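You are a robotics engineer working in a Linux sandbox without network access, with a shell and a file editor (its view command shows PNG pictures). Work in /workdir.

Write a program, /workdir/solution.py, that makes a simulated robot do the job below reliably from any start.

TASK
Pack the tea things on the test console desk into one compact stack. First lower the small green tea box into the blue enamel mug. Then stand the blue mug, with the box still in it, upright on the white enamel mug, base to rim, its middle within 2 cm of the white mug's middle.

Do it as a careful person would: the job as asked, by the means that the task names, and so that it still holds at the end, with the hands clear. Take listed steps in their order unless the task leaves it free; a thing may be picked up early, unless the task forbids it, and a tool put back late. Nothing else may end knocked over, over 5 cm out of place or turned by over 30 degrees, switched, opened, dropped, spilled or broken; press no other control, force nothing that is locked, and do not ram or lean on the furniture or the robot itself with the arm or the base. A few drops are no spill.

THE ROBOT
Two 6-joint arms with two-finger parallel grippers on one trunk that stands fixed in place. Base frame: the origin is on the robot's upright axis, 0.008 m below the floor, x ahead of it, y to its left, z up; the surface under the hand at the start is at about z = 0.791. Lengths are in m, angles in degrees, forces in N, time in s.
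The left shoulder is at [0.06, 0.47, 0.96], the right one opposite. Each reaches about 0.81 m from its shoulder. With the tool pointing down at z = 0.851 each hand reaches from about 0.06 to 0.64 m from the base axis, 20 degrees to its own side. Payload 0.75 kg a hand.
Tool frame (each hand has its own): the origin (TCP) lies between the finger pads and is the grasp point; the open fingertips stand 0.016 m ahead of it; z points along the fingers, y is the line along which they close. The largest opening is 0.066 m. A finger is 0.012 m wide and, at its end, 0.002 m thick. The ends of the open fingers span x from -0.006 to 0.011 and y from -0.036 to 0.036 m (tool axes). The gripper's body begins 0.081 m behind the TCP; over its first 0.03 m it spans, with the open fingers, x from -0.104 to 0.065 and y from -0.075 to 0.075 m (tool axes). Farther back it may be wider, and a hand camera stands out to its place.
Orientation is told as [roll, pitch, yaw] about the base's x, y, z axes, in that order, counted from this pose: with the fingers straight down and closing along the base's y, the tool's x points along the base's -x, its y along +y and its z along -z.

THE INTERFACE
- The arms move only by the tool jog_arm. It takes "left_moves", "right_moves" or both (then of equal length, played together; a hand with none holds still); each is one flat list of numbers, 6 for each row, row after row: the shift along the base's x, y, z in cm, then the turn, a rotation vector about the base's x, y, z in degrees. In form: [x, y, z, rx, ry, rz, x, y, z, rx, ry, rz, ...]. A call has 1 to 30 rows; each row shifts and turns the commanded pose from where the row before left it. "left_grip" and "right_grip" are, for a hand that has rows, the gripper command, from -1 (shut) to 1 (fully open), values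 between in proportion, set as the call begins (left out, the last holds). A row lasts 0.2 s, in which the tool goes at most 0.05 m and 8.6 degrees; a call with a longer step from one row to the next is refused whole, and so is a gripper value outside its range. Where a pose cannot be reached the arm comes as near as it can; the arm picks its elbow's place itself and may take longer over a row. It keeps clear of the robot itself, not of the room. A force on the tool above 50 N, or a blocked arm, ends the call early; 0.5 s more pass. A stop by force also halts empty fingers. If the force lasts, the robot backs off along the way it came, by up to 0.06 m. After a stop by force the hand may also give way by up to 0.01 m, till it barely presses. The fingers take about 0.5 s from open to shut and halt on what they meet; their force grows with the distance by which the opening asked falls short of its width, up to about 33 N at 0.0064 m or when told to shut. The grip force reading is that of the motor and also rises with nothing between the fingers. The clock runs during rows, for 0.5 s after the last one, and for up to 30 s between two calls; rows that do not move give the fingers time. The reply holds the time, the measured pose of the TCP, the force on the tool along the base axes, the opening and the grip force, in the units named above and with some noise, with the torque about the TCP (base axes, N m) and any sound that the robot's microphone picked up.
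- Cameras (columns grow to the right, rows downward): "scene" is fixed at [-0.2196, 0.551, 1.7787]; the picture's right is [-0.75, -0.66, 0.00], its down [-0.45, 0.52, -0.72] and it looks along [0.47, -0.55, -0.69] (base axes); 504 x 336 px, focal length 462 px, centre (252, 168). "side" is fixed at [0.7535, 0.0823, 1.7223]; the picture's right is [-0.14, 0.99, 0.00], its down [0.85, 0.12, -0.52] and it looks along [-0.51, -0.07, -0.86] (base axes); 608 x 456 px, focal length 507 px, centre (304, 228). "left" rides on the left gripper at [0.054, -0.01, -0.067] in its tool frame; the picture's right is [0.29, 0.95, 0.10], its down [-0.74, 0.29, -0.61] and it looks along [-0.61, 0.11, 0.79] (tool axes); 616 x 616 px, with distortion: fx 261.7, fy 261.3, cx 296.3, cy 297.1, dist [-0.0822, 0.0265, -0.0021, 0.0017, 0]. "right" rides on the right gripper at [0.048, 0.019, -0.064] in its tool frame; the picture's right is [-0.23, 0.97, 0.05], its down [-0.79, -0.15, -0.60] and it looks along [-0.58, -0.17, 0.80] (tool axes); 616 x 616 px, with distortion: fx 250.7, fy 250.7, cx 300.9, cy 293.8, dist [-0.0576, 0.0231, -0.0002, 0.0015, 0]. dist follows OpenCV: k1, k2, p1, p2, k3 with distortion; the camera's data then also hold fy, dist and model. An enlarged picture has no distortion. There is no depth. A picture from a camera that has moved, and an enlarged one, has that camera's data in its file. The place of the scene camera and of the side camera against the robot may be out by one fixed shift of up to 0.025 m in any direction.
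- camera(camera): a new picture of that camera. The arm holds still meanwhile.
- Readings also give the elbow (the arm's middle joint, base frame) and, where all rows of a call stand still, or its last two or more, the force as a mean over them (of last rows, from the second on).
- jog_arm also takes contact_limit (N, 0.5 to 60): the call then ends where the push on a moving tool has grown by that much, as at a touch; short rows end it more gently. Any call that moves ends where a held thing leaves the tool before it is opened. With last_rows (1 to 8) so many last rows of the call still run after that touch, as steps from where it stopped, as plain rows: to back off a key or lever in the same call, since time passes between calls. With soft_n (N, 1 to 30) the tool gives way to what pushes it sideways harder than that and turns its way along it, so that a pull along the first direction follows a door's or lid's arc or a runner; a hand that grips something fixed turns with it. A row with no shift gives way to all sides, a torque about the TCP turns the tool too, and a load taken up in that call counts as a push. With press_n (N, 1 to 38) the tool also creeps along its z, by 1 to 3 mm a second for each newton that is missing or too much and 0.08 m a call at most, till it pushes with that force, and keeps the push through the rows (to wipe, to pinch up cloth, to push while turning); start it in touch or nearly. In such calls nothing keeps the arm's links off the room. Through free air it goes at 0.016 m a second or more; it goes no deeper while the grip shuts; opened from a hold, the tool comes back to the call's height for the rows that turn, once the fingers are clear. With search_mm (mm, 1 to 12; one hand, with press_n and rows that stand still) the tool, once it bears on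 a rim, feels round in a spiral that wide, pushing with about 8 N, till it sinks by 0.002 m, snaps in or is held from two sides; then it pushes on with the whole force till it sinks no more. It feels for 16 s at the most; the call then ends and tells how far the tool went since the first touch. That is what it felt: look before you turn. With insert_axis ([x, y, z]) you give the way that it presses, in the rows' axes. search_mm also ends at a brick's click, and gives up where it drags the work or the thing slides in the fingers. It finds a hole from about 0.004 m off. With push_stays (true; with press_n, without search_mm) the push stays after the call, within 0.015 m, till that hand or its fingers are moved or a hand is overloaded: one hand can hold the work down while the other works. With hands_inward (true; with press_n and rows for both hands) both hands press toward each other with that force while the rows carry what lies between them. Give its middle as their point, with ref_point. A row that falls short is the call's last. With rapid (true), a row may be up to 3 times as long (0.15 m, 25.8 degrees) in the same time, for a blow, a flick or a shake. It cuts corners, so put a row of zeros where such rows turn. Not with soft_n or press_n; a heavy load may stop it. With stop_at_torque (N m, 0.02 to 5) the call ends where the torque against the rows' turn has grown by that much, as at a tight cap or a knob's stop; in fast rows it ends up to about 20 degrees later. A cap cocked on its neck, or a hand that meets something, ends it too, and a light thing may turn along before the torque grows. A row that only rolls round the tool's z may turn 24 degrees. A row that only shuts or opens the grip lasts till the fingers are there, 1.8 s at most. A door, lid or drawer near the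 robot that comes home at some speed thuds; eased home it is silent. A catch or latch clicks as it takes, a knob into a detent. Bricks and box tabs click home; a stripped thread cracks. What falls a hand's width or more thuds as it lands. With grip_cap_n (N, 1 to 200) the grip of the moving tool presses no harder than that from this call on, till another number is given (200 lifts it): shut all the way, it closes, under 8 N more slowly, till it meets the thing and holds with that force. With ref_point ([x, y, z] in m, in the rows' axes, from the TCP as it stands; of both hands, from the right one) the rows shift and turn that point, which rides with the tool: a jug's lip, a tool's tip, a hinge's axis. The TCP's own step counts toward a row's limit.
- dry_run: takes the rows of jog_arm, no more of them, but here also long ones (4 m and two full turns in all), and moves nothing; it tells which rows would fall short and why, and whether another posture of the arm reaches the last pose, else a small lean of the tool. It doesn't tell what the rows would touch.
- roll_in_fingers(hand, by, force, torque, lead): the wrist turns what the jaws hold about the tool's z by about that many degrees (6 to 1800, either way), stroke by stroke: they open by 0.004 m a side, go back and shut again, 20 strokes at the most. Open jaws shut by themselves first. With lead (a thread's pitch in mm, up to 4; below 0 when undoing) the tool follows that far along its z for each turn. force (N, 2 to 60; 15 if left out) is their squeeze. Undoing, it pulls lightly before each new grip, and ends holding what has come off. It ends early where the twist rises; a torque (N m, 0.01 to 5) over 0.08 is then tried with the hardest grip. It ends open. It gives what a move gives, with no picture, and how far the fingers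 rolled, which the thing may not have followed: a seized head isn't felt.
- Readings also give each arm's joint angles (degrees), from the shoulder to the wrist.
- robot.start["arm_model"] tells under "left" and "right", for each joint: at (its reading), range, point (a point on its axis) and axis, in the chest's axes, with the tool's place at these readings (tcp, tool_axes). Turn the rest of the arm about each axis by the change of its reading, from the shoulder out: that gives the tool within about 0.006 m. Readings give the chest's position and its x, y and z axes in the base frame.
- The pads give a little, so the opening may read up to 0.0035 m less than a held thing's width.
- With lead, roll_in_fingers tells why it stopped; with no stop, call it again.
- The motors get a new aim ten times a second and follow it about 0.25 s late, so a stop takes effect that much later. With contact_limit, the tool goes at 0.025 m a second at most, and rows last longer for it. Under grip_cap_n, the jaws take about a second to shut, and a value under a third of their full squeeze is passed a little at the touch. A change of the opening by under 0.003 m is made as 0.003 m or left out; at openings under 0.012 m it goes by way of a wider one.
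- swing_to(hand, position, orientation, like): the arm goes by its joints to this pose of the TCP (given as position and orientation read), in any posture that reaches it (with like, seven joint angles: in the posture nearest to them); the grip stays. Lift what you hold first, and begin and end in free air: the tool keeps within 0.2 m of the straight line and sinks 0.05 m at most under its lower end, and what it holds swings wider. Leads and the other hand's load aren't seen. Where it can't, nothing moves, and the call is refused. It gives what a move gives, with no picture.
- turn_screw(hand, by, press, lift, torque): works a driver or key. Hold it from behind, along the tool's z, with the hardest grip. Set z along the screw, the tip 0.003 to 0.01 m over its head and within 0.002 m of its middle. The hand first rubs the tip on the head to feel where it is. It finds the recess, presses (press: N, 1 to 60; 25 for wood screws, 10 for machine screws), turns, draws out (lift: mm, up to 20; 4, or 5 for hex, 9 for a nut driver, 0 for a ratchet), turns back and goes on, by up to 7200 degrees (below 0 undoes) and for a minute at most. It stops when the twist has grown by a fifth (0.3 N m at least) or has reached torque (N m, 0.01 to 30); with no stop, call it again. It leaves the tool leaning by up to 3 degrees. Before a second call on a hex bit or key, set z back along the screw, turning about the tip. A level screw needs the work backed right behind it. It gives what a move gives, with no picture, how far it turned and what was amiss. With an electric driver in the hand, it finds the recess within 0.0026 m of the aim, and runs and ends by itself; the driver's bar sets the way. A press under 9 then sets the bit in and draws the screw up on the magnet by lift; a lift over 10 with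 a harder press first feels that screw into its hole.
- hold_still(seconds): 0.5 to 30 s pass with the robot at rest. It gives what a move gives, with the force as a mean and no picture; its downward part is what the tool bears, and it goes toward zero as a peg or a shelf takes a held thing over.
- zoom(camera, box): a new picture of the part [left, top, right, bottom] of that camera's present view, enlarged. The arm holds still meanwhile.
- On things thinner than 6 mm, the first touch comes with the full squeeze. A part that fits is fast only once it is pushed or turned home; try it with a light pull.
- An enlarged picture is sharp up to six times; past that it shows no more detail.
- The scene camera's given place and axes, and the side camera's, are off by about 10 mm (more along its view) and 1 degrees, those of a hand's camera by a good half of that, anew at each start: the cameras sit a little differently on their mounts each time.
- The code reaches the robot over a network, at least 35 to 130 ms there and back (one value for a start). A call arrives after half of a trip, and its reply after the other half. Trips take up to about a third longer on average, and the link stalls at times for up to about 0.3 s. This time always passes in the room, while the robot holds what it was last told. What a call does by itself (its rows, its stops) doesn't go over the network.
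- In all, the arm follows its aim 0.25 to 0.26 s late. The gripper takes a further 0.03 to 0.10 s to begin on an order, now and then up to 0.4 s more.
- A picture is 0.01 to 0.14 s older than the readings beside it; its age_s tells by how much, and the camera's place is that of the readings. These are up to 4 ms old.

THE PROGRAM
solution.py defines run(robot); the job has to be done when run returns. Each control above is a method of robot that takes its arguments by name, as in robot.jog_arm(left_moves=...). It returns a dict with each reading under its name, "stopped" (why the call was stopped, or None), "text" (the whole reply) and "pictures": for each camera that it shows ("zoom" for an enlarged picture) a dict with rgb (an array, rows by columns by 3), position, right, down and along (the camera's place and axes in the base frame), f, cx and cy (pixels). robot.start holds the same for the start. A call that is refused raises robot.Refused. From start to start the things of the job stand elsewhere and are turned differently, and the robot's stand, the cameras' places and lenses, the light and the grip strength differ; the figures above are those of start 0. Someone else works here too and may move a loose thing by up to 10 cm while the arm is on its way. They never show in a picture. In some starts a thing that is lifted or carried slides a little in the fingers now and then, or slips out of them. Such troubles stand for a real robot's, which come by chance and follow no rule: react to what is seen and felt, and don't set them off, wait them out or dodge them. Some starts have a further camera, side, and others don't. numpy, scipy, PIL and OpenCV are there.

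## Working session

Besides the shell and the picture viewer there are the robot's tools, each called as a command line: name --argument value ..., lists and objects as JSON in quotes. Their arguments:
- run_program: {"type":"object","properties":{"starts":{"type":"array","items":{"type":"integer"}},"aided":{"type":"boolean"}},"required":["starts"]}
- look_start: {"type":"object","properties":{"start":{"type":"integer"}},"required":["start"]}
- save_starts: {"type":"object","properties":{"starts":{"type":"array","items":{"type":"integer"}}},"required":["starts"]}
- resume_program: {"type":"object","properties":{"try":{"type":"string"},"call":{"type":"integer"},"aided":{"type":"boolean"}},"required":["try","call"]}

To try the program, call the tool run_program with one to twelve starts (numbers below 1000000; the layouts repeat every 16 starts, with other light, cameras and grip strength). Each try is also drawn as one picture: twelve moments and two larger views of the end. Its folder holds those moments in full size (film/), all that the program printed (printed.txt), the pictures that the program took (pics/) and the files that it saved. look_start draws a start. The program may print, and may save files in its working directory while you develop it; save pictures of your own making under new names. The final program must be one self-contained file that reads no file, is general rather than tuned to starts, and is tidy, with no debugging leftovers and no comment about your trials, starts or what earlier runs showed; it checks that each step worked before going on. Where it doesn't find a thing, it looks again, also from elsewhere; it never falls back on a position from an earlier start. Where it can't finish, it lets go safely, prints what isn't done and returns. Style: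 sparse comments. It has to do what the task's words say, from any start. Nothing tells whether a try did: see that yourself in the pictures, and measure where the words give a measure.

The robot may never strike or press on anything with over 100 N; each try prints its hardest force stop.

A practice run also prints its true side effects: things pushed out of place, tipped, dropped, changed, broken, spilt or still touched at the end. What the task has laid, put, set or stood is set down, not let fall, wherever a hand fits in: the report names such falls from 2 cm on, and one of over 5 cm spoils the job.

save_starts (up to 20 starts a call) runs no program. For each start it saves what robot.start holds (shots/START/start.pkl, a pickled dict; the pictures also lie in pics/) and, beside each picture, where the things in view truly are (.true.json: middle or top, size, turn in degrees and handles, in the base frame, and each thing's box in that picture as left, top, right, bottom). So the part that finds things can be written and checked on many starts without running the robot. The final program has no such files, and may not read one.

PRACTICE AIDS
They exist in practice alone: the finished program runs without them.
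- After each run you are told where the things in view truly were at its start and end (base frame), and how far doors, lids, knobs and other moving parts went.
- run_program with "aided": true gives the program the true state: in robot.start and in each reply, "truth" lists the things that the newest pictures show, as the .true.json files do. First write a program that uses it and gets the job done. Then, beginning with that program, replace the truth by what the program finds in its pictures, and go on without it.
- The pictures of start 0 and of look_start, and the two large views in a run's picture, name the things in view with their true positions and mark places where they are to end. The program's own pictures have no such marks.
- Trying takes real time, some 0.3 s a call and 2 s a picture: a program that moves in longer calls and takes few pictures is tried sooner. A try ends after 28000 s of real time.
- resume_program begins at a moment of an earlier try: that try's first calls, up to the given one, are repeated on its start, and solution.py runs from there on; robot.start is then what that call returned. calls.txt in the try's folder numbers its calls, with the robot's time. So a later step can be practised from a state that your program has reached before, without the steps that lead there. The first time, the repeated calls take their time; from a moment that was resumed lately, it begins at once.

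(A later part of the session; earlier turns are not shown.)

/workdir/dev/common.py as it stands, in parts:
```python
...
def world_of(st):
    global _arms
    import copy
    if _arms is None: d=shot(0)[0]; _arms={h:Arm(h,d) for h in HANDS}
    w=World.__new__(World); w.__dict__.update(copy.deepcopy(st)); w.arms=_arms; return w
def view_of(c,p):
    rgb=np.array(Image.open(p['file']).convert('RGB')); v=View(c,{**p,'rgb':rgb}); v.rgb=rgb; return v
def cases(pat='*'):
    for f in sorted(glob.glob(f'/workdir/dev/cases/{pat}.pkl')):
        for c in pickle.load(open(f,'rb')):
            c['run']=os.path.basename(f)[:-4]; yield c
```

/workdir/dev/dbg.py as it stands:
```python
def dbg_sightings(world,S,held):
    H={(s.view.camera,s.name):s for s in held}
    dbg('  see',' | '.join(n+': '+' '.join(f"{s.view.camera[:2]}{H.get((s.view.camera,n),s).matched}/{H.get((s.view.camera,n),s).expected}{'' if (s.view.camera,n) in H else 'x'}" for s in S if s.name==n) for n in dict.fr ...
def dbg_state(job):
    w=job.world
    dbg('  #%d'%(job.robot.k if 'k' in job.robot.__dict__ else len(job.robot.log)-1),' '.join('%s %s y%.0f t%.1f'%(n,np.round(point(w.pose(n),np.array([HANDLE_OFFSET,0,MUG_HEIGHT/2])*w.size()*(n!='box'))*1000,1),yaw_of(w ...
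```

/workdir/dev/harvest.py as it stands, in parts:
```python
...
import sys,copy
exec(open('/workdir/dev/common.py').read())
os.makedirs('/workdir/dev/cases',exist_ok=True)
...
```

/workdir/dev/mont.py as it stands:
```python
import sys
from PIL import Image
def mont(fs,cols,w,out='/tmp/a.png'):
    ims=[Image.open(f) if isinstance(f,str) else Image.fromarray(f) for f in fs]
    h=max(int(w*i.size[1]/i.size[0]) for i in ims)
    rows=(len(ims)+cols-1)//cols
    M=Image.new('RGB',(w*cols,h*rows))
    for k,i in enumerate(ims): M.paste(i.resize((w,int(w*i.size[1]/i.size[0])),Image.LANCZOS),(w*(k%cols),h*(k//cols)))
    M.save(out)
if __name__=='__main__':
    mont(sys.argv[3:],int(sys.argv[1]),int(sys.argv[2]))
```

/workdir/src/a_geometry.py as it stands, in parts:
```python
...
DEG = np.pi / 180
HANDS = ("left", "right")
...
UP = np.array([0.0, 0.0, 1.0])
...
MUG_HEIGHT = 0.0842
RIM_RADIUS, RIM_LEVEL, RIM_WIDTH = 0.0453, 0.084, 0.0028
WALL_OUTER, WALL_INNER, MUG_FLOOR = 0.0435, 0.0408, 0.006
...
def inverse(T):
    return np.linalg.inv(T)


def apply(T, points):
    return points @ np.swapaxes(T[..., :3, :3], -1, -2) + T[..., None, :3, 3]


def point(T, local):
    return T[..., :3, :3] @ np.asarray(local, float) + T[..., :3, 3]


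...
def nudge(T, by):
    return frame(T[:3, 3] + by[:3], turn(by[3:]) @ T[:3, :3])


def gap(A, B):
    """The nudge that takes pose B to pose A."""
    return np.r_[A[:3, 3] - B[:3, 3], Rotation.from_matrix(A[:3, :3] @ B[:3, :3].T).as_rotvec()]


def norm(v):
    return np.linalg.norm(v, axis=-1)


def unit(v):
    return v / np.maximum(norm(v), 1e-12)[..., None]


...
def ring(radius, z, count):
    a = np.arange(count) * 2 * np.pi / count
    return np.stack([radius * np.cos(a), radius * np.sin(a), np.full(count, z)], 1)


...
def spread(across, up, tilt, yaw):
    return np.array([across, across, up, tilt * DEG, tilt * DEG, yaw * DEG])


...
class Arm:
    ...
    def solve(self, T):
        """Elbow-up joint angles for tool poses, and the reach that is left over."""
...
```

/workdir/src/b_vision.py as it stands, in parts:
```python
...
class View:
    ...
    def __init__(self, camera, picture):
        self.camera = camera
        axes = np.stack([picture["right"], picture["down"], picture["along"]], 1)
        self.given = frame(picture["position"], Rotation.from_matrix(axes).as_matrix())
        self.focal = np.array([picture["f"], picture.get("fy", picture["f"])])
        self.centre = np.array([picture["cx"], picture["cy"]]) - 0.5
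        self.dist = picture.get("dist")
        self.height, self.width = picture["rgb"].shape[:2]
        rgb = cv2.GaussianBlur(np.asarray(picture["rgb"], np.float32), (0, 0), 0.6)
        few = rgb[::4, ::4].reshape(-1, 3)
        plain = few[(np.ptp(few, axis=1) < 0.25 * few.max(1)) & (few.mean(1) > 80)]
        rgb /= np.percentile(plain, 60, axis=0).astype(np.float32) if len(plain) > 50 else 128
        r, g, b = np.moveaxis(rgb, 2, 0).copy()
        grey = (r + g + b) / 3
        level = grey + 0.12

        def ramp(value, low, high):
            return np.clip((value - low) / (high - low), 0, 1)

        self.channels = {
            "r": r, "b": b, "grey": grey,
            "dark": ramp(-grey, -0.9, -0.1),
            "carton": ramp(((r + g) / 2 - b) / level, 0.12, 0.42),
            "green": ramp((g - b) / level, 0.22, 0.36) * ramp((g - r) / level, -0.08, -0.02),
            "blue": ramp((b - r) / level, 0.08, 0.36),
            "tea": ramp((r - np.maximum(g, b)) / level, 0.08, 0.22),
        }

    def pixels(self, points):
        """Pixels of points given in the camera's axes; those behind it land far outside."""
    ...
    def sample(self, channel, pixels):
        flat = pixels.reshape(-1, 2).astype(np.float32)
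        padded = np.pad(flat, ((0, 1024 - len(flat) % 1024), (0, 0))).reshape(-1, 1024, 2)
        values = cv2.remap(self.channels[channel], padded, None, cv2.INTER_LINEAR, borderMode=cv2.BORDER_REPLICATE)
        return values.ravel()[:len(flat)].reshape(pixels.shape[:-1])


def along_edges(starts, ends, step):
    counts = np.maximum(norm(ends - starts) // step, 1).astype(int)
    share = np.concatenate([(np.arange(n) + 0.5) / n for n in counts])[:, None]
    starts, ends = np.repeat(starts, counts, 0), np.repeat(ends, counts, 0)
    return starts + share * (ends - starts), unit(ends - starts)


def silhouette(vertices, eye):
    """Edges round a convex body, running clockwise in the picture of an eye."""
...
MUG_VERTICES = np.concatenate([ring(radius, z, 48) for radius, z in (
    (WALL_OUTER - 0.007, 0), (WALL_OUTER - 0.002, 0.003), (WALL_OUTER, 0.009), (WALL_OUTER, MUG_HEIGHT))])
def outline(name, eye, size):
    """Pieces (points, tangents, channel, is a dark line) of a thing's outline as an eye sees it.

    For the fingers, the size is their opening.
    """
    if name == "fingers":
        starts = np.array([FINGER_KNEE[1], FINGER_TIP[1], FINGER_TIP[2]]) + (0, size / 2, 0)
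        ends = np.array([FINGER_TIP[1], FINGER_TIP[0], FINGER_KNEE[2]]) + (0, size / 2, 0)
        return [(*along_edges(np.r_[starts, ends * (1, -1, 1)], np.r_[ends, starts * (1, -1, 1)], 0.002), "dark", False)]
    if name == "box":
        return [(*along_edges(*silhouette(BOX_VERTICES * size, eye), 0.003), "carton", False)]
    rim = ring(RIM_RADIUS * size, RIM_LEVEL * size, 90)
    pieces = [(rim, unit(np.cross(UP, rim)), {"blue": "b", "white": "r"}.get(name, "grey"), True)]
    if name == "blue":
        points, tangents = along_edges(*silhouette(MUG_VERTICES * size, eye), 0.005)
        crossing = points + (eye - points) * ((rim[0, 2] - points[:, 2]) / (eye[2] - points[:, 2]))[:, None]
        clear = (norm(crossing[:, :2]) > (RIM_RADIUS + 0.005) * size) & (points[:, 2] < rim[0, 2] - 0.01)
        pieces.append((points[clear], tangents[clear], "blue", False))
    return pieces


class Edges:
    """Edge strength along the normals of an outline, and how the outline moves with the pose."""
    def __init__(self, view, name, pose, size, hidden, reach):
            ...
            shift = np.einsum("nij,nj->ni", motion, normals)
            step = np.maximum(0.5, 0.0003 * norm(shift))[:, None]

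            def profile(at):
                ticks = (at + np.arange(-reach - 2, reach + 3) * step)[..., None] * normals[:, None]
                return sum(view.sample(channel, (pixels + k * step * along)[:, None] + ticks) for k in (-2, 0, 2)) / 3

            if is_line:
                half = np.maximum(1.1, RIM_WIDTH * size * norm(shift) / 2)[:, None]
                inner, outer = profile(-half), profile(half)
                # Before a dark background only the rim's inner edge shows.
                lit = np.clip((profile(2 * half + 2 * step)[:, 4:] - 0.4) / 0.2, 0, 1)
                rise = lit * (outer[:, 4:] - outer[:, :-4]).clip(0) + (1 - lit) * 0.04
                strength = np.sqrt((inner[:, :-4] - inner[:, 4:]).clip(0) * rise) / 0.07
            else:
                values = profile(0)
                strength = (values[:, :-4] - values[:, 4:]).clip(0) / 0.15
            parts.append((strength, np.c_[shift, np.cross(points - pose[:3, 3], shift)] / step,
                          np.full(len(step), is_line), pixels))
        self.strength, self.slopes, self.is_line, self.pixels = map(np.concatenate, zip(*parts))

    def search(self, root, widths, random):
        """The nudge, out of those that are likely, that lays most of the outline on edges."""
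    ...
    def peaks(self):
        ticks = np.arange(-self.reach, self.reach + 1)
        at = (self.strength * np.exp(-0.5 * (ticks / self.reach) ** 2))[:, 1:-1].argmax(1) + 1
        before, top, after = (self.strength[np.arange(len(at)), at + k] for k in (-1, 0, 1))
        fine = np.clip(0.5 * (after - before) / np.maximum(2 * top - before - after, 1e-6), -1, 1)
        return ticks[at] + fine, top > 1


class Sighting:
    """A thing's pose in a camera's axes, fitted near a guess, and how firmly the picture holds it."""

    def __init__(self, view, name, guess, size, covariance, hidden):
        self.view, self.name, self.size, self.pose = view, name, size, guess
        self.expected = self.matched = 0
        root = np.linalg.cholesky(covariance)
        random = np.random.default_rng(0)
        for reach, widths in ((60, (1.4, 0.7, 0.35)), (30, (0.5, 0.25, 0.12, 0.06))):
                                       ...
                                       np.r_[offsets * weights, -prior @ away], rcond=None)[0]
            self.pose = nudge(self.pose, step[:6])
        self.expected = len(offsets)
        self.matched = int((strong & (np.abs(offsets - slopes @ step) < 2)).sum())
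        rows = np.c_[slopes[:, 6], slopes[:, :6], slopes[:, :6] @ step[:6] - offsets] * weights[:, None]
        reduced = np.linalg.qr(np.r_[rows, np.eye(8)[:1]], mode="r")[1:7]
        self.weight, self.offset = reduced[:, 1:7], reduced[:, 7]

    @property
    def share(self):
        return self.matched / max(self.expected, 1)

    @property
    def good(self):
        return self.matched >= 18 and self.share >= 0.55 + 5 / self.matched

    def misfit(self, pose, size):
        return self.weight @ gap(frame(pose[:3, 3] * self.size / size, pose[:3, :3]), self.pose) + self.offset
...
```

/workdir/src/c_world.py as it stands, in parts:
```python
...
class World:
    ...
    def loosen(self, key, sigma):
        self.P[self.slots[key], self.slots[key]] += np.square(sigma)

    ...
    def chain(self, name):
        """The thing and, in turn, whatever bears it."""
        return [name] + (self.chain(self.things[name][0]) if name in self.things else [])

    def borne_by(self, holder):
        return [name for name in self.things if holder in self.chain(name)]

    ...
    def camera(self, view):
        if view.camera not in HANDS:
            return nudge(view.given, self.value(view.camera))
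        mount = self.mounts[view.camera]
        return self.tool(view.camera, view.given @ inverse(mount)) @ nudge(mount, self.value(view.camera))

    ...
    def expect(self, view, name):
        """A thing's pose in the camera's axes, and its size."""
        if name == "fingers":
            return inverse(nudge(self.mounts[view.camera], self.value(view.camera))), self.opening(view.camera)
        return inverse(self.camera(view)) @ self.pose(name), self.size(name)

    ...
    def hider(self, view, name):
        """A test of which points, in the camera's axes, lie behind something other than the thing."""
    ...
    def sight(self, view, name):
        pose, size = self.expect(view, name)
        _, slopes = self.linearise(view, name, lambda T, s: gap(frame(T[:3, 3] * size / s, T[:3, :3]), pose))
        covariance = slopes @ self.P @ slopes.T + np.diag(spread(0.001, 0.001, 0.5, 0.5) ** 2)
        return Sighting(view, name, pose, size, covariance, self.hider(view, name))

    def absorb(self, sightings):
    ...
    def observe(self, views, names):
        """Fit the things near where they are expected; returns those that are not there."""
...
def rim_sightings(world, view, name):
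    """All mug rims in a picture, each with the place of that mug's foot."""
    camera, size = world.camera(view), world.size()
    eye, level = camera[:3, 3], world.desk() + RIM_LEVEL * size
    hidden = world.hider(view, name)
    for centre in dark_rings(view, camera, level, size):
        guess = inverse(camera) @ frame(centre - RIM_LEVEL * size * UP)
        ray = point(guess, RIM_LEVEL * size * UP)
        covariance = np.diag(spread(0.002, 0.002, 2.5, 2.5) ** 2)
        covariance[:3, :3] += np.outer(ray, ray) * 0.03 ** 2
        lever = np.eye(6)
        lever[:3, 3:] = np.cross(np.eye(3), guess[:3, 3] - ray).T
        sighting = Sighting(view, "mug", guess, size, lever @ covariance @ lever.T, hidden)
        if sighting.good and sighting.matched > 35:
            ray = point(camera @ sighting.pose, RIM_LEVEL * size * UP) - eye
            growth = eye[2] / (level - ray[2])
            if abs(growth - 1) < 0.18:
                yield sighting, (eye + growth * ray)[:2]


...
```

View /tmp/a.png

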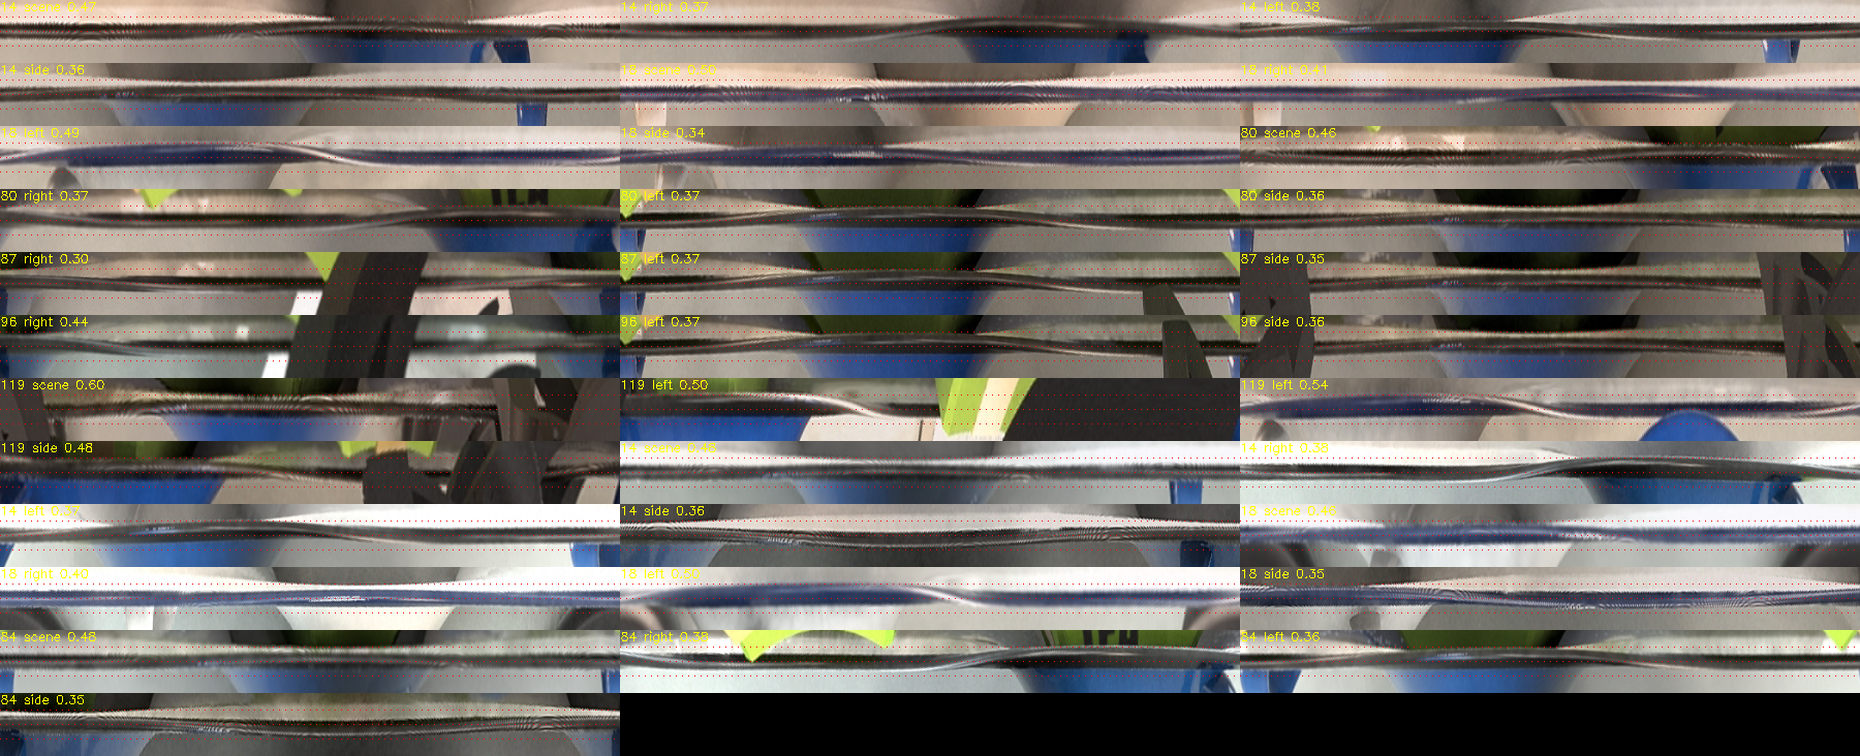

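```bash
cd /workdir && python3 - <<'EOF'
p='src/b_vision.py'; s=open(p).read()
old=s[s.index("                half = np.maximum(1.1"):s.index("            else:\n                values = profile(0)")]
new='''                half = np.maximum(1.1, RIM_WIDTH * size * norm(shift) / 2)[:, None]
                inner, outer = profile(-half), profile(half)
                drop, rise = (inner[:, :-4] - inner[:, 4:]).clip(0), (outer[:, 4:] - outer[:, :-4]).clip(0)
                bead = (inner[:, 4:] + outer[:, :-4] + profile(0)[:, 2:-2]) / 3
                dark = np.clip(3.5 * (1 - bead / np.maximum(inner[:, :-4], outer[:, 4:]).clip(0.1)), 0, 1)
                # The far side of a rim shows best by its inner edge, the near side by its outer edge.
                facing = -(unit(local[seen] * (1, 1, 0)) @ pose[:3, :3].T * unit(points)).sum(1)
                near = np.clip(facing / 0.3, 0, 1)[:, None]
                strength = dark * (np.sqrt(drop * rise) + np.minimum(0.1, near * rise + (1 - near) * 0.6 * drop)) / 0.08
'''
s=s.replace(old,new)
s=s.replace('''            "blue": ramp((b - r) / level, 0.08, 0.36),
''','''            "blue": ramp((b - r) / level, 0.08, 0.36),
            "bluish": ramp((b - r) / level, -0.04, 0.3),
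''')
s=s.replace('tangents[clear], "blue", False','tangents[clear], "bluish", False')
open(p,'w').write(s)
EOF
sed -i 's/0.0453, 0.084, 0.0028/0.0453, 0.084, 0.0034/' src/a_geometry.py
cat > /tmp/t.py <<'EOF'
exec(open('/workdir/dev/common.py').read())
strips=[]
_o=outline
for c in cases():
    if c['k'] not in (14,80,84,91,119,125): continue
    w=world_of(c['after'])
    views=[view_of(*x) for x in c['views']]
    outline=lambda *a:_o(*a)[:1]
    w.loosen('blue',spread(.002,.002,.3,.3))
    for h in HANDS: w.loosen(h+' play',spread(.004,.004,.3,.3))
    w.observe(views,['blue'])
    for v in views:
            pose,size=w.expect(v,'blue')
            rim=ring(RIM_RADIUS*size,RIM_LEVEL*size,300); P=apply(pose,rim); T=unit(np.cross(UP,rim))@pose[:3,:3].T
            p2,t2=along_edges(*silhouette(MUG_VERTICES*size,inverse(pose)[:3,3]),0.0006); k=p2[:,2]<0.07*size
            j=np.argmax(~k); p2,t2,k=[np.roll(x,-j,0) for x in (p2,t2,k)]
            p2,t2=p2[k],t2[k]; i=np.linspace(0,len(p2)-1,300).astype(int)
            N=unit(np.cross(unit(P),T)); N*=np.sign(((N@pose[:3,:3])*rim*(1,1,0)).sum(1).mean())
            P2=apply(pose,p2[i]); N2=-unit(np.cross(unit(P2),t2[i]@pose[:3,:3].T))
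            px=v.pixels(np.r_[P,P2][:,None]+np.linspace(-6,6,61)[:,None]*1e-3*size*np.r_[N,N2][:,None]).astype(np.float32)
            im=cv2.remap(v.rgb,px,None,cv2.INTER_LINEAR).transpose(1,0,2).copy()
            im[[20,30,40],::6]=(255,0,0); cv2.putText(im,f"{c['k']} {v.camera}",(0,10),0,.4,(255,255,0)); strips.append(im)
print(len(strips)); mont(strips[:45],2,900)
EOF
python3 /tmp/t.py
```

```text
  see blue: sc71/73 ri85/90 le87/90 si90/90
  see blue: sc67/71 ri82/84 le77/83 si89/89
  see blue: sc56/62 ri11/15x le36/38 si48/52
  see blue: sc58/62 ri14/15x le43/47 si49/52
  see blue: sc63/63 ri73/77 le76/77 si76/83
  see blue: sc68/68 ri74/74 le71/74 si76/90
  see blue: sc38/38 ri65/66 le72/74 si37/42
28
```

View /tmp/a.png

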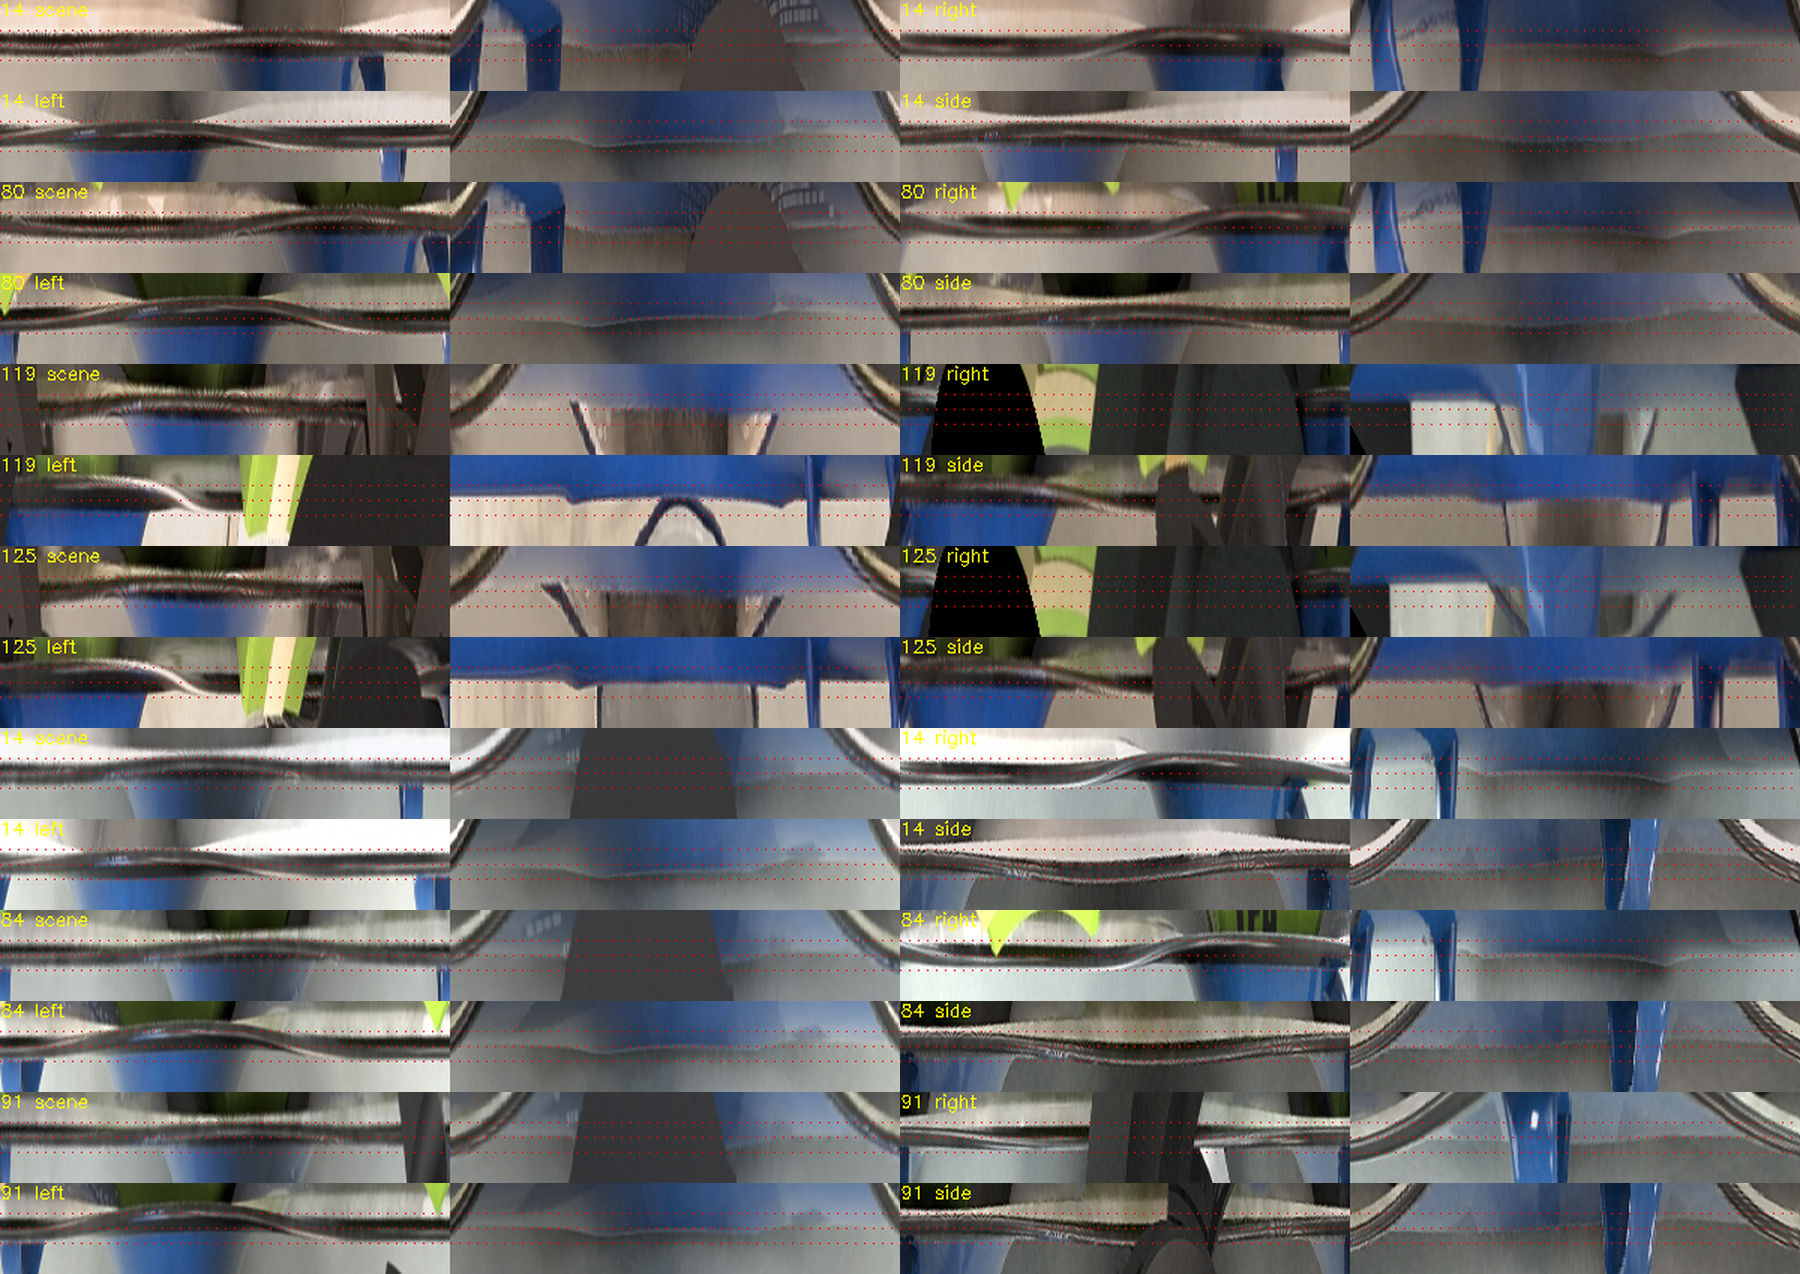

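```bash
cd /workdir && cat > /tmp/t.py <<'EOF'
exec(open('/workdir/dev/common.py').read())
def dbg(*a): pass
_o=outline
outline=lambda *a:_o(*a)[:1]
D=[]
for c in cases():
    if c['k'] not in (14,18,80,84,87,91,119,148): continue
    w=world_of(c['after'])
    for x in c['views']:
      v=view_of(*x)
      for n in c['names']:
        if n=='box': continue
        w.loosen(n,spread(.002,.002,.3,.3))
        s=w.sight(v,n)
        if not s.good or s.matched<60: continue
        pose,size=s.pose,s.size
        rim=ring(RIM_RADIUS*size,RIM_LEVEL*size,360); rim=rim[~w.hider(v,n)(apply(pose,rim))]; P=apply(pose,rim); T=unit(np.cross(UP,rim))@pose[:3,:3].T
        N=unit(np.cross(unit(P),T)); N*=np.sign(((N@pose[:3,:3])*rim*(1,1,0)).sum(1).mean())
        L=N@pose[:3,:3]; phi=np.arctan2(L[:,2],(L*unit(rim*(1,1,0))).sum(1))
        px=v.pixels(P[:,None]+np.linspace(-6,6,61)[:,None]*1e-3*size*N[:,None])
        I=gaussian_filter1d(v.sample('b' if n=='blue' else 'r',px),1,axis=0); g=np.gradient(I,axis=1)
        ein=(g[:,8:32].argmin(1)+8-30)*.2; sin_=-g[:,8:32].min(1); eo=(g[:,28:50].argmax(1)+28-30)*.2; so=g[:,28:50].max(1)
        J=np.c_[L,np.cross((rim-rim.mean(0)*UP)/.045,L)[:,:2]]
        D.append((phi,ein,sin_>.03,eo,so>.02,J,I,n))
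K=np.linspace(-90,90,13)*DEG
B=lambda p:np.stack([np.interp(p,K,e) for e in np.eye(len(K))],1)
rows=[];y=[]
for i,(phi,ein,a,eo,b,J,I,n) in enumerate(D):
    for k,(e,m) in enumerate(((ein,a),(eo,b))):
        r=np.zeros((m.sum(),26+5*len(D))); r[:,13*k:13*k+13]=B(phi[m]); r[:,26+5*i:31+5*i]=J[m]; rows.append(r); y.append(e[m])
A=np.concatenate(rows);y=np.concatenate(y); wt=np.ones(len(y))
for it in range(12):
    x=np.linalg.solve(A.T@(A*wt[:,None])+np.diag([1e-3]*26+[.3]*(5*len(D))),A.T@(wt*y)); r=A@x-y; wt=1/(1+(r/.3)**2)
print(K/DEG);print(x[:13]);print(x[13:26]);print(np.median(abs(r)),(A[:,:26]*wt[:,None]).sum(0).round())
out=[]
for nm in ('blue','white'):
  M=np.zeros((36,61));C=np.zeros(36)
  for i,(phi,ein,a,eo,b,J,I,n) in enumerate(D):
    if n!=nm: continue
    sh=J@x[26+5*i:31+5*i]/.2
    for p,s_,row in zip(phi,sh,I):
        k=int(np.clip((p/DEG+90)/5,0,35)); M[k]+=np.interp(np.arange(61)+s_,np.arange(61),row); C[k]+=1
  im=cv2.resize((M/np.maximum(C,1)[:,None]*190).clip(0,255).astype(np.uint8),(610,360),interpolation=cv2.INTER_NEAREST); im[::4,5::50]=255; out.append(np.dstack([im]*3))
mont(out,2,610)
EOF
python3 /tmp/t.py
```

```text
[-90. -75. -60. -45. -30. -15.   0.  15.  30.  45.  60.  75.  90.]
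[ 0.   -2.97 -3.33 -0.4  -1.66 -1.75 -1.22 -1.25 -1.35 -1.34 -1.14 -1.48  0.  ]
[ 0.   -0.    1.27  1.27  1.34  1.28  1.2   1.35  1.43  1.59  1.62  1.46  0.  ]
0.1053531766748459 [   0.    7.  145.  273.  708. 1303. 1115. 1316. 1751. 1050.  412.   24.    0.    0.    7.  256.  657. 1226. 1285.  986.  961. 1304.  903.  396.   24.    0.]
```

View /tmp/a.png

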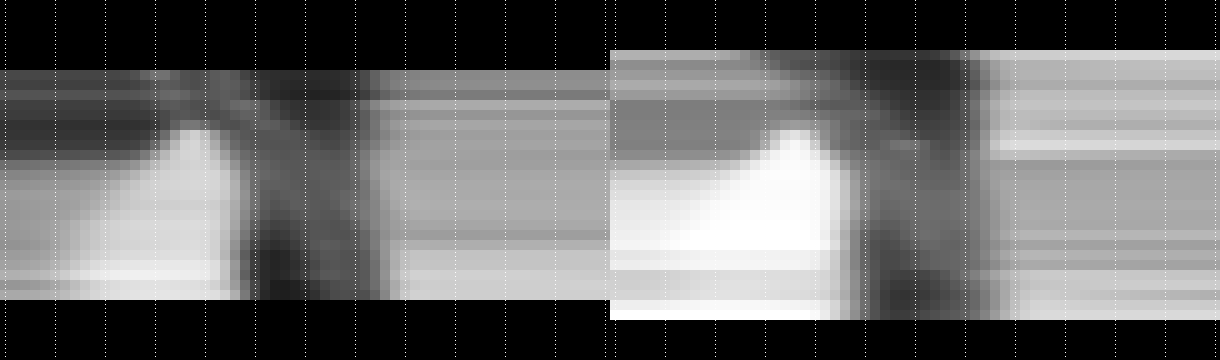

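```bash
cd /workdir && sed -i 's/0.0453, 0.084, 0.0034/0.0453, 0.084, 0.0027/' src/a_geometry.py && cat > /tmp/t.py <<'EOF'
exec(open('/workdir/dev/common.py').read())
_o=outline
outline=lambda *a:_o(*a)[:1]
for c in cases():
    if c['k'] not in (14,18,80,84): continue
    w=world_of(c['after']); n=c['names'][0]
    print(c['run'],c['k'],n,w.size())
    w.loosen(n,spread(.004,.004,3,.3))
    for x in c['views']:
        v=view_of(*x)
        s=w.sight(v,n); T=w.camera(v)@s.pose
        print('  ',v.camera,s.matched,s.expected,(point(T,RIM_LEVEL*s.size*UP)-point(w.pose(n),RIM_LEVEL*s.size*UP))*1000,T[:2,2]/DEG,'view',w.camera(v)[:3,2],norm(s.pose[:3,3]).round(3))
EOF
python3 /tmp/t.py
```

```text
006_start2 14 blue 0.9057658392876303
   scene 67 71 [ 2.31  3.16 -5.54] [-1.5  -0.22] view [ 0.38  0.5  -0.78] 0.976
   right 88 90 [ 1.25  4.57 -3.97] [-0.49 -1.12] view [ 0.73  0.58 -0.35] 0.571
   left 80 90 [ 0.98 -2.66 -3.55] [-0.77  1.3 ] view [ 0.73 -0.58 -0.36] 0.509
   side 90 90 [ 1.66 -2.6  -6.03] [-0.22 -0.03] view [ 0.19 -0.58 -0.79] 0.875
006_start2 18 white 0.9047420267052478
   scene 69 69 [ 2.14  0.91 -4.31] [-0.09 -0.14] view [ 0.38  0.49 -0.78] 0.891
   right 90 90 [ 0.66  0.97 -1.93] [ 0.02 -0.2 ] view [ 0.73  0.58 -0.35] 0.426
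   left 89 90 [ 0.49 -2.96 -1.85] [-0.18  0.73] view [ 0.73 -0.58 -0.36] 0.694
   side 83 90 [ 1.26 -4.37 -6.11] [-1.3   1.01] view [ 0.19 -0.58 -0.79] 0.999
006_start2 80 blue 0.8994423835390775
   scene 67 71 [ 1.13 -0.77 -2.64] [-1.48 -0.48] view [ 0.38  0.5  -0.78] 0.969
   right 84 84 [ 0.77 -0.16 -1.68] [-0.51 -1.08] view [ 0.73  0.58 -0.35] 0.565
   left 78 83 [ 0.79 -2.42 -2.97] [-0.85  1.23] view [ 0.73 -0.58 -0.36] 0.513
   side 89 89 [ 1.35 -3.76 -3.62] [ 0.01 -0.02] view [ 0.19 -0.58 -0.79] 0.87
006_start6 14 blue 0.9310834394620618
   scene 63 63 [ 3.58 -1.13 -6.34] [ 0.58 -0.24] view [ 0.41 -0.41 -0.81] 0.917
   right 77 77 [ 0.66  2.77 -1.92] [-0.29 -0.36] view [ 0.7   0.53 -0.48] 0.601
   left 73 75 [ 0.98 -2.12 -2.79] [-0.26  1.17] view [ 0.69 -0.6  -0.4 ] 0.478
   side 80 90 [-1.69 -0.   -3.39] [ 0.13 -0.11] view [-0.51 -0.2  -0.83] 0.897
006_start6 18 white 0.9262507963632716
   scene 76 90 [  5.07  -7.05 -11.25] [0.98 1.99] view [ 0.41 -0.42 -0.81] 1.059
   right 77 90 [-0.04 -0.    0.15] [0.3  0.13] view [ 0.7   0.53 -0.48] 0.408
   left 82 90 [ 0.98 -5.81 -3.08] [0.45 1.05] view [ 0.69 -0.6  -0.39] 0.758
   side 87 90 [-2.93 -3.46 -6.79] [1.05 0.17] view [-0.51 -0.21 -0.83] 0.951
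006_start6 84 blue 0.9177932236153903
   scene 68 68 [ 2.63 -0.64 -4.61] [0.23 0.07] view [ 0.41 -0.42 -0.81] 0.904
   right 73 74 [ 0.38  1.86 -1.21] [-0.43 -0.71] view [ 0.7   0.53 -0.47] 0.594
   left 73 75 [ 0.34 -1.03 -1.61] [-0.66  0.94] view [ 0.7  -0.59 -0.4 ] 0.481
   side 82 90 [-1.15  0.01 -2.45] [ 0.19 -0.19] view [-0.51 -0.2  -0.84] 0.886
```

```bash
cd /workdir && sed -i 's/0.0453, 0.084, 0.0027/0.0452, 0.084, 0.0027/' src/a_geometry.py && python3 - <<'EOF'
p='src/b_vision.py'; s=open(p).read()
old=s[s.index("class Sighting:"):s.index("    @property\n    def share")]
new='''def turning_about(centre, pose, across, depth, tilt):
    """Covariance of a pose in a camera's axes that is unsure about a centre; depth is a share."""
    ray = point(pose, centre)
    covariance, lever = np.diag(spread(across, across, tilt, tilt) ** 2), np.eye(6)
    covariance[:3, :3] += np.outer(ray, ray) * depth ** 2
    lever[:3, 3:] = np.cross(np.eye(3), pose[:3, 3] - ray).T
    return lever @ covariance @ lever.T


class Sighting:
    """A thing's pose in a camera's axes, fitted near a guess, and how firmly the picture holds it."""

    def __init__(self, view, name, guess, size, covariance, hidden, seed=0):
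        self.view, self.name, self.size, self.pose = view, name, size, guess
        self.expected = self.matched = self.quality = 0
        root = np.linalg.cholesky(covariance)
        random = np.random.default_rng(seed)
        for reach, widths in ((70, (1.4, 0.7, 0.35)), (30, (0.5, 0.25, 0.12, 0.06))):
            edges = Edges(view, name, self.pose, size, hidden, reach)
            self.expected = max(self.expected, len(edges.slopes))
            if len(edges.slopes) < 14:
                return
            self.pose = nudge(self.pose, edges.search(root, widths, random))
        prior = np.zeros((7, 7))
        prior[:6, :6], prior[6, 6] = 0.5 * inverse(root), 1.0
        for reach in (10, 7, 5, 5):
            edges = Edges(view, name, self.pose, size, hidden, reach)
            offsets, strength = edges.peaks()
            strong = strength > 1
            if strong.sum() < 14:
                return
            # The last column lets colour edges lie a little outside or inside the true outline.
            slopes = np.c_[edges.slopes, ~edges.is_line]
            away, step = np.r_[gap(self.pose, guess), 0], np.zeros(7)
            for tolerance in (reach, 4, 2.5, 2.5):
                closeness = strong * np.clip(1 - ((offsets - slopes @ step) / tolerance) ** 2, 0, 1)
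                weights = closeness * 1.6 * np.sqrt(min(1, 14 / strong.sum()))
                step = np.linalg.lstsq(np.r_[slopes * weights[:, None], prior],
                                       np.r_[offsets * weights, -prior @ away], rcond=None)[0]
            self.pose = nudge(self.pose, step[:6])
        self.expected, self.matched = len(offsets), int((closeness > 0.35).sum())
        self.quality = np.mean(closeness * np.minimum(strength / 3, 1)) - 0.004 * norm(prior @ away) ** 2
        rows = np.c_[slopes[:, 6], slopes[:, :6], slopes[:, :6] @ step[:6] - offsets] * weights[:, None]
        reduced = np.linalg.qr(np.r_[rows, np.eye(8)[:1]], mode="r")[1:7, 1:]
        centre = RIM_LEVEL * size * UP * (name not in ("box", "fingers"))
        model_error = reduced[:, :6] @ turning_about(centre, self.pose, 0.0003, 0.005, 0.6) @ reduced[:, :6].T
        reduced = np.linalg.solve(np.linalg.cholesky(np.eye(6) + model_error), reduced)
        self.weight, self.offset = reduced[:, :6], reduced[:, 6]

'''
s=s.replace(old,new)
s=s.replace("return ticks[at] + fine, top > 1","return ticks[at] + fine, top")
open(p,'w').write(s)
p='src/c_world.py'; s=open(p).read()
s=s.replace('''        ray = point(guess, RIM_LEVEL * size * UP)
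        covariance = np.diag(spread(0.002, 0.002, 2.5, 2.5) ** 2)
        covariance[:3, :3] += np.outer(ray, ray) * 0.03 ** 2
        lever = np.eye(6)
        lever[:3, 3:] = np.cross(np.eye(3), guess[:3, 3] - ray).T
        sighting = Sighting(view, "mug", guess, size, lever @ covariance @ lever.T, hidden)
''','''        sighting = Sighting(view, "mug", guess, size, turning_about(RIM_LEVEL * size * UP, guess, 0.002, 0.03, 2.5), hidden)
''')
s=s.replace('''        return Sighting(view, name, pose, size, covariance, self.hider(view, name))
''','''        hidden, fits = self.hider(view, name), []
        while len(fits) < 5 and not any(fit.quality > 0.75 for fit in fits):
            fits.append(Sighting(view, name, pose, size, covariance, hidden, len(fits)))
        return max(fits, key=lambda fit: fit.quality)
''')
open(p,'w').write(s)
EOF
cat > dev/bench.py <<'EOF'
exec(open('/workdir/dev/common.py').read())
def dbg(*a): pass
rng=np.random.default_rng(0)
for c in cases(sys.argv[1]):
    if c['names']==['fingers'] or c['k']<24: continue
    w0=world_of(c['after'])
    for cam,p in c['views']:
        if cam not in HANDS: continue
        v=view_of(cam,p)
        for n in sorted(set(sum((w0.borne_by(n) for n in c['names']),[]))):
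            if norm(w0.expect(v,n)[0][:3,3])>.3: continue
            S=[];t=time.time()
            for k in range(6):
                w=world_of(c['after']); sg=spread(.005,.005,1.2,1.2); w.x[w.slots[n]]+=rng.normal(size=6)*sg*(cam in w.chain(n)); w.x[w.slots[cam+' play']]+=rng.normal(size=6)*sg; w.loosen(cam+' play',sg)
                if cam in w.chain(n): w.loosen(n,sg)
                S.append(w.sight(v,n))
            b=max(S,key=lambda s:s.quality); ce=UP*(.035 if n=='box' else .08)
            print(c['run'],c['k'],cam,n,f'{b.matched}/{b.expected}',' '.join(f"{s.quality:.2f}{'' if s.good else 'x'}:{1000*norm(point(s.pose,ce)-point(b.pose,ce)):.1f}" for s in S),round((time.time()-t)/6,2))
EOF
python3 dev/bench.py '006*'
```

```text
006_start2 28 left box 99/102 0.95:0.0 0.95:0.1 0.95:0.1 0.95:0.1 0.95:0.2 0.94:0.7 0.03
006_start2 37 left box 99/102 0.94:0.3 0.87:1.7 0.94:0.0 0.94:0.1 0.94:0.3 0.93:0.4 0.03
006_start2 44 left box 102/102 0.96:0.0 0.96:0.2 0.95:0.2 0.96:0.1 0.95:0.1 0.96:0.3 0.03
006_start2 50 left box 84/84 0.95:0.2 0.96:0.0 0.96:0.2 0.96:0.2 0.95:0.2 0.96:0.1 0.03
006_start2 56 left blue 68/68 0.85:0.1 0.84:0.3 0.87:0.0 0.84:0.3 0.84:0.3 0.85:0.2 0.03
006_start2 56 left box 84/84 0.94:0.2 0.94:0.2 0.95:0.0 0.94:0.2 0.94:0.2 0.93:0.3 0.03
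006_start2 61 left blue 68/68 0.87:0.0 0.86:0.0 0.86:0.1 0.86:0.1 0.86:0.1 0.87:0.1 0.03
006_start2 61 left box 85/85 0.94:0.1 0.94:0.1 0.94:0.1 0.95:0.0 0.94:0.2 0.95:0.0 0.03
006_start2 66 left blue 57/69 0.66:0.0 0.65:0.2 0.66:0.2 0.65:0.1 0.66:0.0 0.65:0.1 0.13
006_start2 66 left box 48/51 0.88:0.0 0.86:1.2 0.88:0.2 0.82:0.4 0.58x:1.0 0.79:0.7 0.04
006_start2 71 left blue 52/66 0.63:5.7 0.64:0.1 0.65:5.5 0.65:6.0 0.64:0.3 0.68:0.0 0.13
006_start2 71 left box 30/33 0.76:1.9 0.84:1.4 0.87:0.3 0.86:1.0 0.82:2.3 0.87:0.0 0.02
006_start2 87 right blue 72/77 0.84:0.1 0.85:0.1 0.88:0.0 0.86:0.1 0.85:0.1 0.84:0.1 0.03
006_start2 87 right box 37/37 0.63:9.4 0.75:0.3 0.93:0.2 0.56:4.0 0.95:0.0 0.84:0.3 0.05
006_start2 96 right blue 77/90 0.73:0.1 0.73:0.0 0.74:0.0 0.73:0.2 0.73:0.0 0.69:0.4 0.13
006_start2 96 right box 30/31 0.74:2.4 0.87:0.0 0.84:1.8 0.66:2.2 0.82:2.3 0.72:0.8 0.05
006_start2 102 right blue 66/80 0.61:2.1 0.63:0.0 0.63:0.1 0.64:0.0 0.62:0.3 0.61:0.1 0.12
006_start2 102 right box 0/24 0.00x:0.0 0.00x:11.6 0.00x:8.4 0.00x:12.0 0.00x:1.6 0.00x:18.4 0.03
006_start2 113 right blue 38/42 0.65:1.3 0.69:0.4 0.64:1.3 0.73:0.0 0.70:0.7 0.66:1.4 0.12
006_start2 113 right box 0/4 0.00x:0.0 0.00x:19.4 0.00x:16.9 0.00x:4.3 0.00x:14.6 0.00x:12.3 0.02
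006_start2 119 right blue 38/46 0.63:0.3 0.67:0.0 0.57:4.9 0.60:1.4 0.63:0.0 0.57x:0.6 0.12
006_start2 119 right box 14/16 0.00x:16.7 0.82x:0.0 0.00x:15.0 0.00x:19.1 0.00x:22.9 0.00x:15.5 0.02
006_start2 119 right white 23/37 0.60x:0.0 0.61x:0.4 0.61x:0.0 0.60x:0.3 0.58x:0.2 0.60x:0.4 0.08
006_start2 125 right blue 43/57 0.61:9.1 0.64:0.0 0.63:6.7 0.63:9.3 0.59:10.4 0.63:8.6 0.13
006_start2 125 right box 0/13 0.00x:0.0 0.00x:17.9 0.00x:16.3 0.00x:25.0 0.00x:17.9 0.00x:9.4 0.03
006_start2 125 right white 16/27 0.49x:3.0 0.50x:1.3 0.54x:0.0 0.51x:0.1 0.51x:0.7 0.00x:5.3 0.06
006_start2 134 right blue 38/48 0.64:0.0 0.63:1.8 0.61:1.1 0.63:7.6 0.64:0.8 0.59:2.5 0.12
006_start2 134 right box 17/17 0.00x:11.0 0.00x:9.8 0.00x:11.9 0.00x:17.9 0.00x:25.9 0.93x:0.0 0.03
006_start2 134 right white 0/27 0.00x:0.0 0.00x:10.0 0.00x:8.1 0.00x:2.1 0.00x:13.5 0.00x:6.3 0.04
006_start2 139 right blue 38/45 0.75:0.0 0.71:0.6 0.69:0.6 0.71:0.9 0.69:2.4 0.75:1.1 0.09
006_start2 139 right box 15/16 0.00x:7.3 0.00x:11.6 0.81x:6.8 0.00x:8.2 0.00x:16.0 0.91x:0.0 0.03
006_start2 139 right white 0/39 0.00x:0.0 0.00x:11.7 0.00x:3.8 0.00x:12.2 0.00x:15.8 0.00x:3.4 0.03
006_start6 28 left box 102/105 0.95:0.0 0.95:0.1 0.94:0.0 0.94:0.1 0.94:0.0 0.95:0.2 0.02
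006_start6 37 left box 102/105 0.94:0.1 0.94:0.3 0.94:0.0 0.94:0.1 0.95:0.0 0.93:0.5 0.02
006_start6 46 left box 101/104 0.94:0.0 0.94:0.0 0.93:0.1 0.93:0.1 0.93:0.3 0.89:1.1 0.02
006_start6 52 left box 80/83 0.92:0.0 0.92:0.2 0.92:0.1 0.91:0.1 0.92:0.1 0.92:0.2 0.02
006_start6 58 left blue 54/54 0.96:0.2 0.97:0.0 0.97:0.2 0.97:0.4 0.97:0.1 0.97:0.1 0.03
006_start6 58 left box 71/74 0.93:0.0 0.92:0.2 0.92:0.2 0.92:0.1 0.92:0.3 0.92:0.2 0.03
006_start6 63 left blue 55/55 0.98:0.1 0.97:0.2 0.97:0.2 0.97:0.2 0.98:0.0 0.97:0.2 0.03
006_start6 63 left box 71/74 0.93:0.0 0.93:0.0 0.93:0.1 0.92:0.0 0.93:0.1 0.93:0.2 0.03
006_start6 70 left blue 55/59 0.81:0.0 0.82:0.0 0.82:0.2 0.82:0.1 0.82:0.1 0.82:0.0 0.03
006_start6 70 left box 46/49 0.88:0.0 0.89:0.0 0.86:0.1 0.67:0.1 0.73:0.0 0.66:0.1 0.05
006_start6 75 left blue 52/57 0.79:0.2 0.77:0.1 0.79:0.0 0.78:0.0 0.77:0.0 0.77:0.2 0.03
006_start6 75 left box 29/33 0.54x:0.2 0.54x:0.2 0.79:0.9 0.80:0.4 0.56x:0.3 0.83:0.0 0.05
006_start6 91 right blue 71/82 0.75:0.0 0.76:0.0 0.75:0.0 0.75:0.1 0.75:0.0 0.75:0.1 0.04
006_start6 91 right box 31/31 0.76:16.9 0.93:6.9 0.70:8.2 0.78:7.9 0.97:0.0 0.82:5.9 0.03
006_start6 100 right blue 71/82 0.75:0.0 0.74:0.0 0.73:0.2 0.74:0.0 0.75:0.0 0.75:0.0 0.11
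006_start6 100 right box 44/46 0.76:5.6 0.82:5.8 0.84:5.9 0.70:9.9 0.88:0.0 0.87:8.0 0.03
006_start6 109 right blue 52/72 0.56:0.1 0.56:0.1 0.55:0.1 0.57:0.1 0.56:0.1 0.57:0.0 0.12
006_start6 109 right box 19/20 0.34x:7.2 0.50x:14.8 0.74x:3.4 0.58x:15.2 0.79:16.6 0.92:0.0 0.06
```

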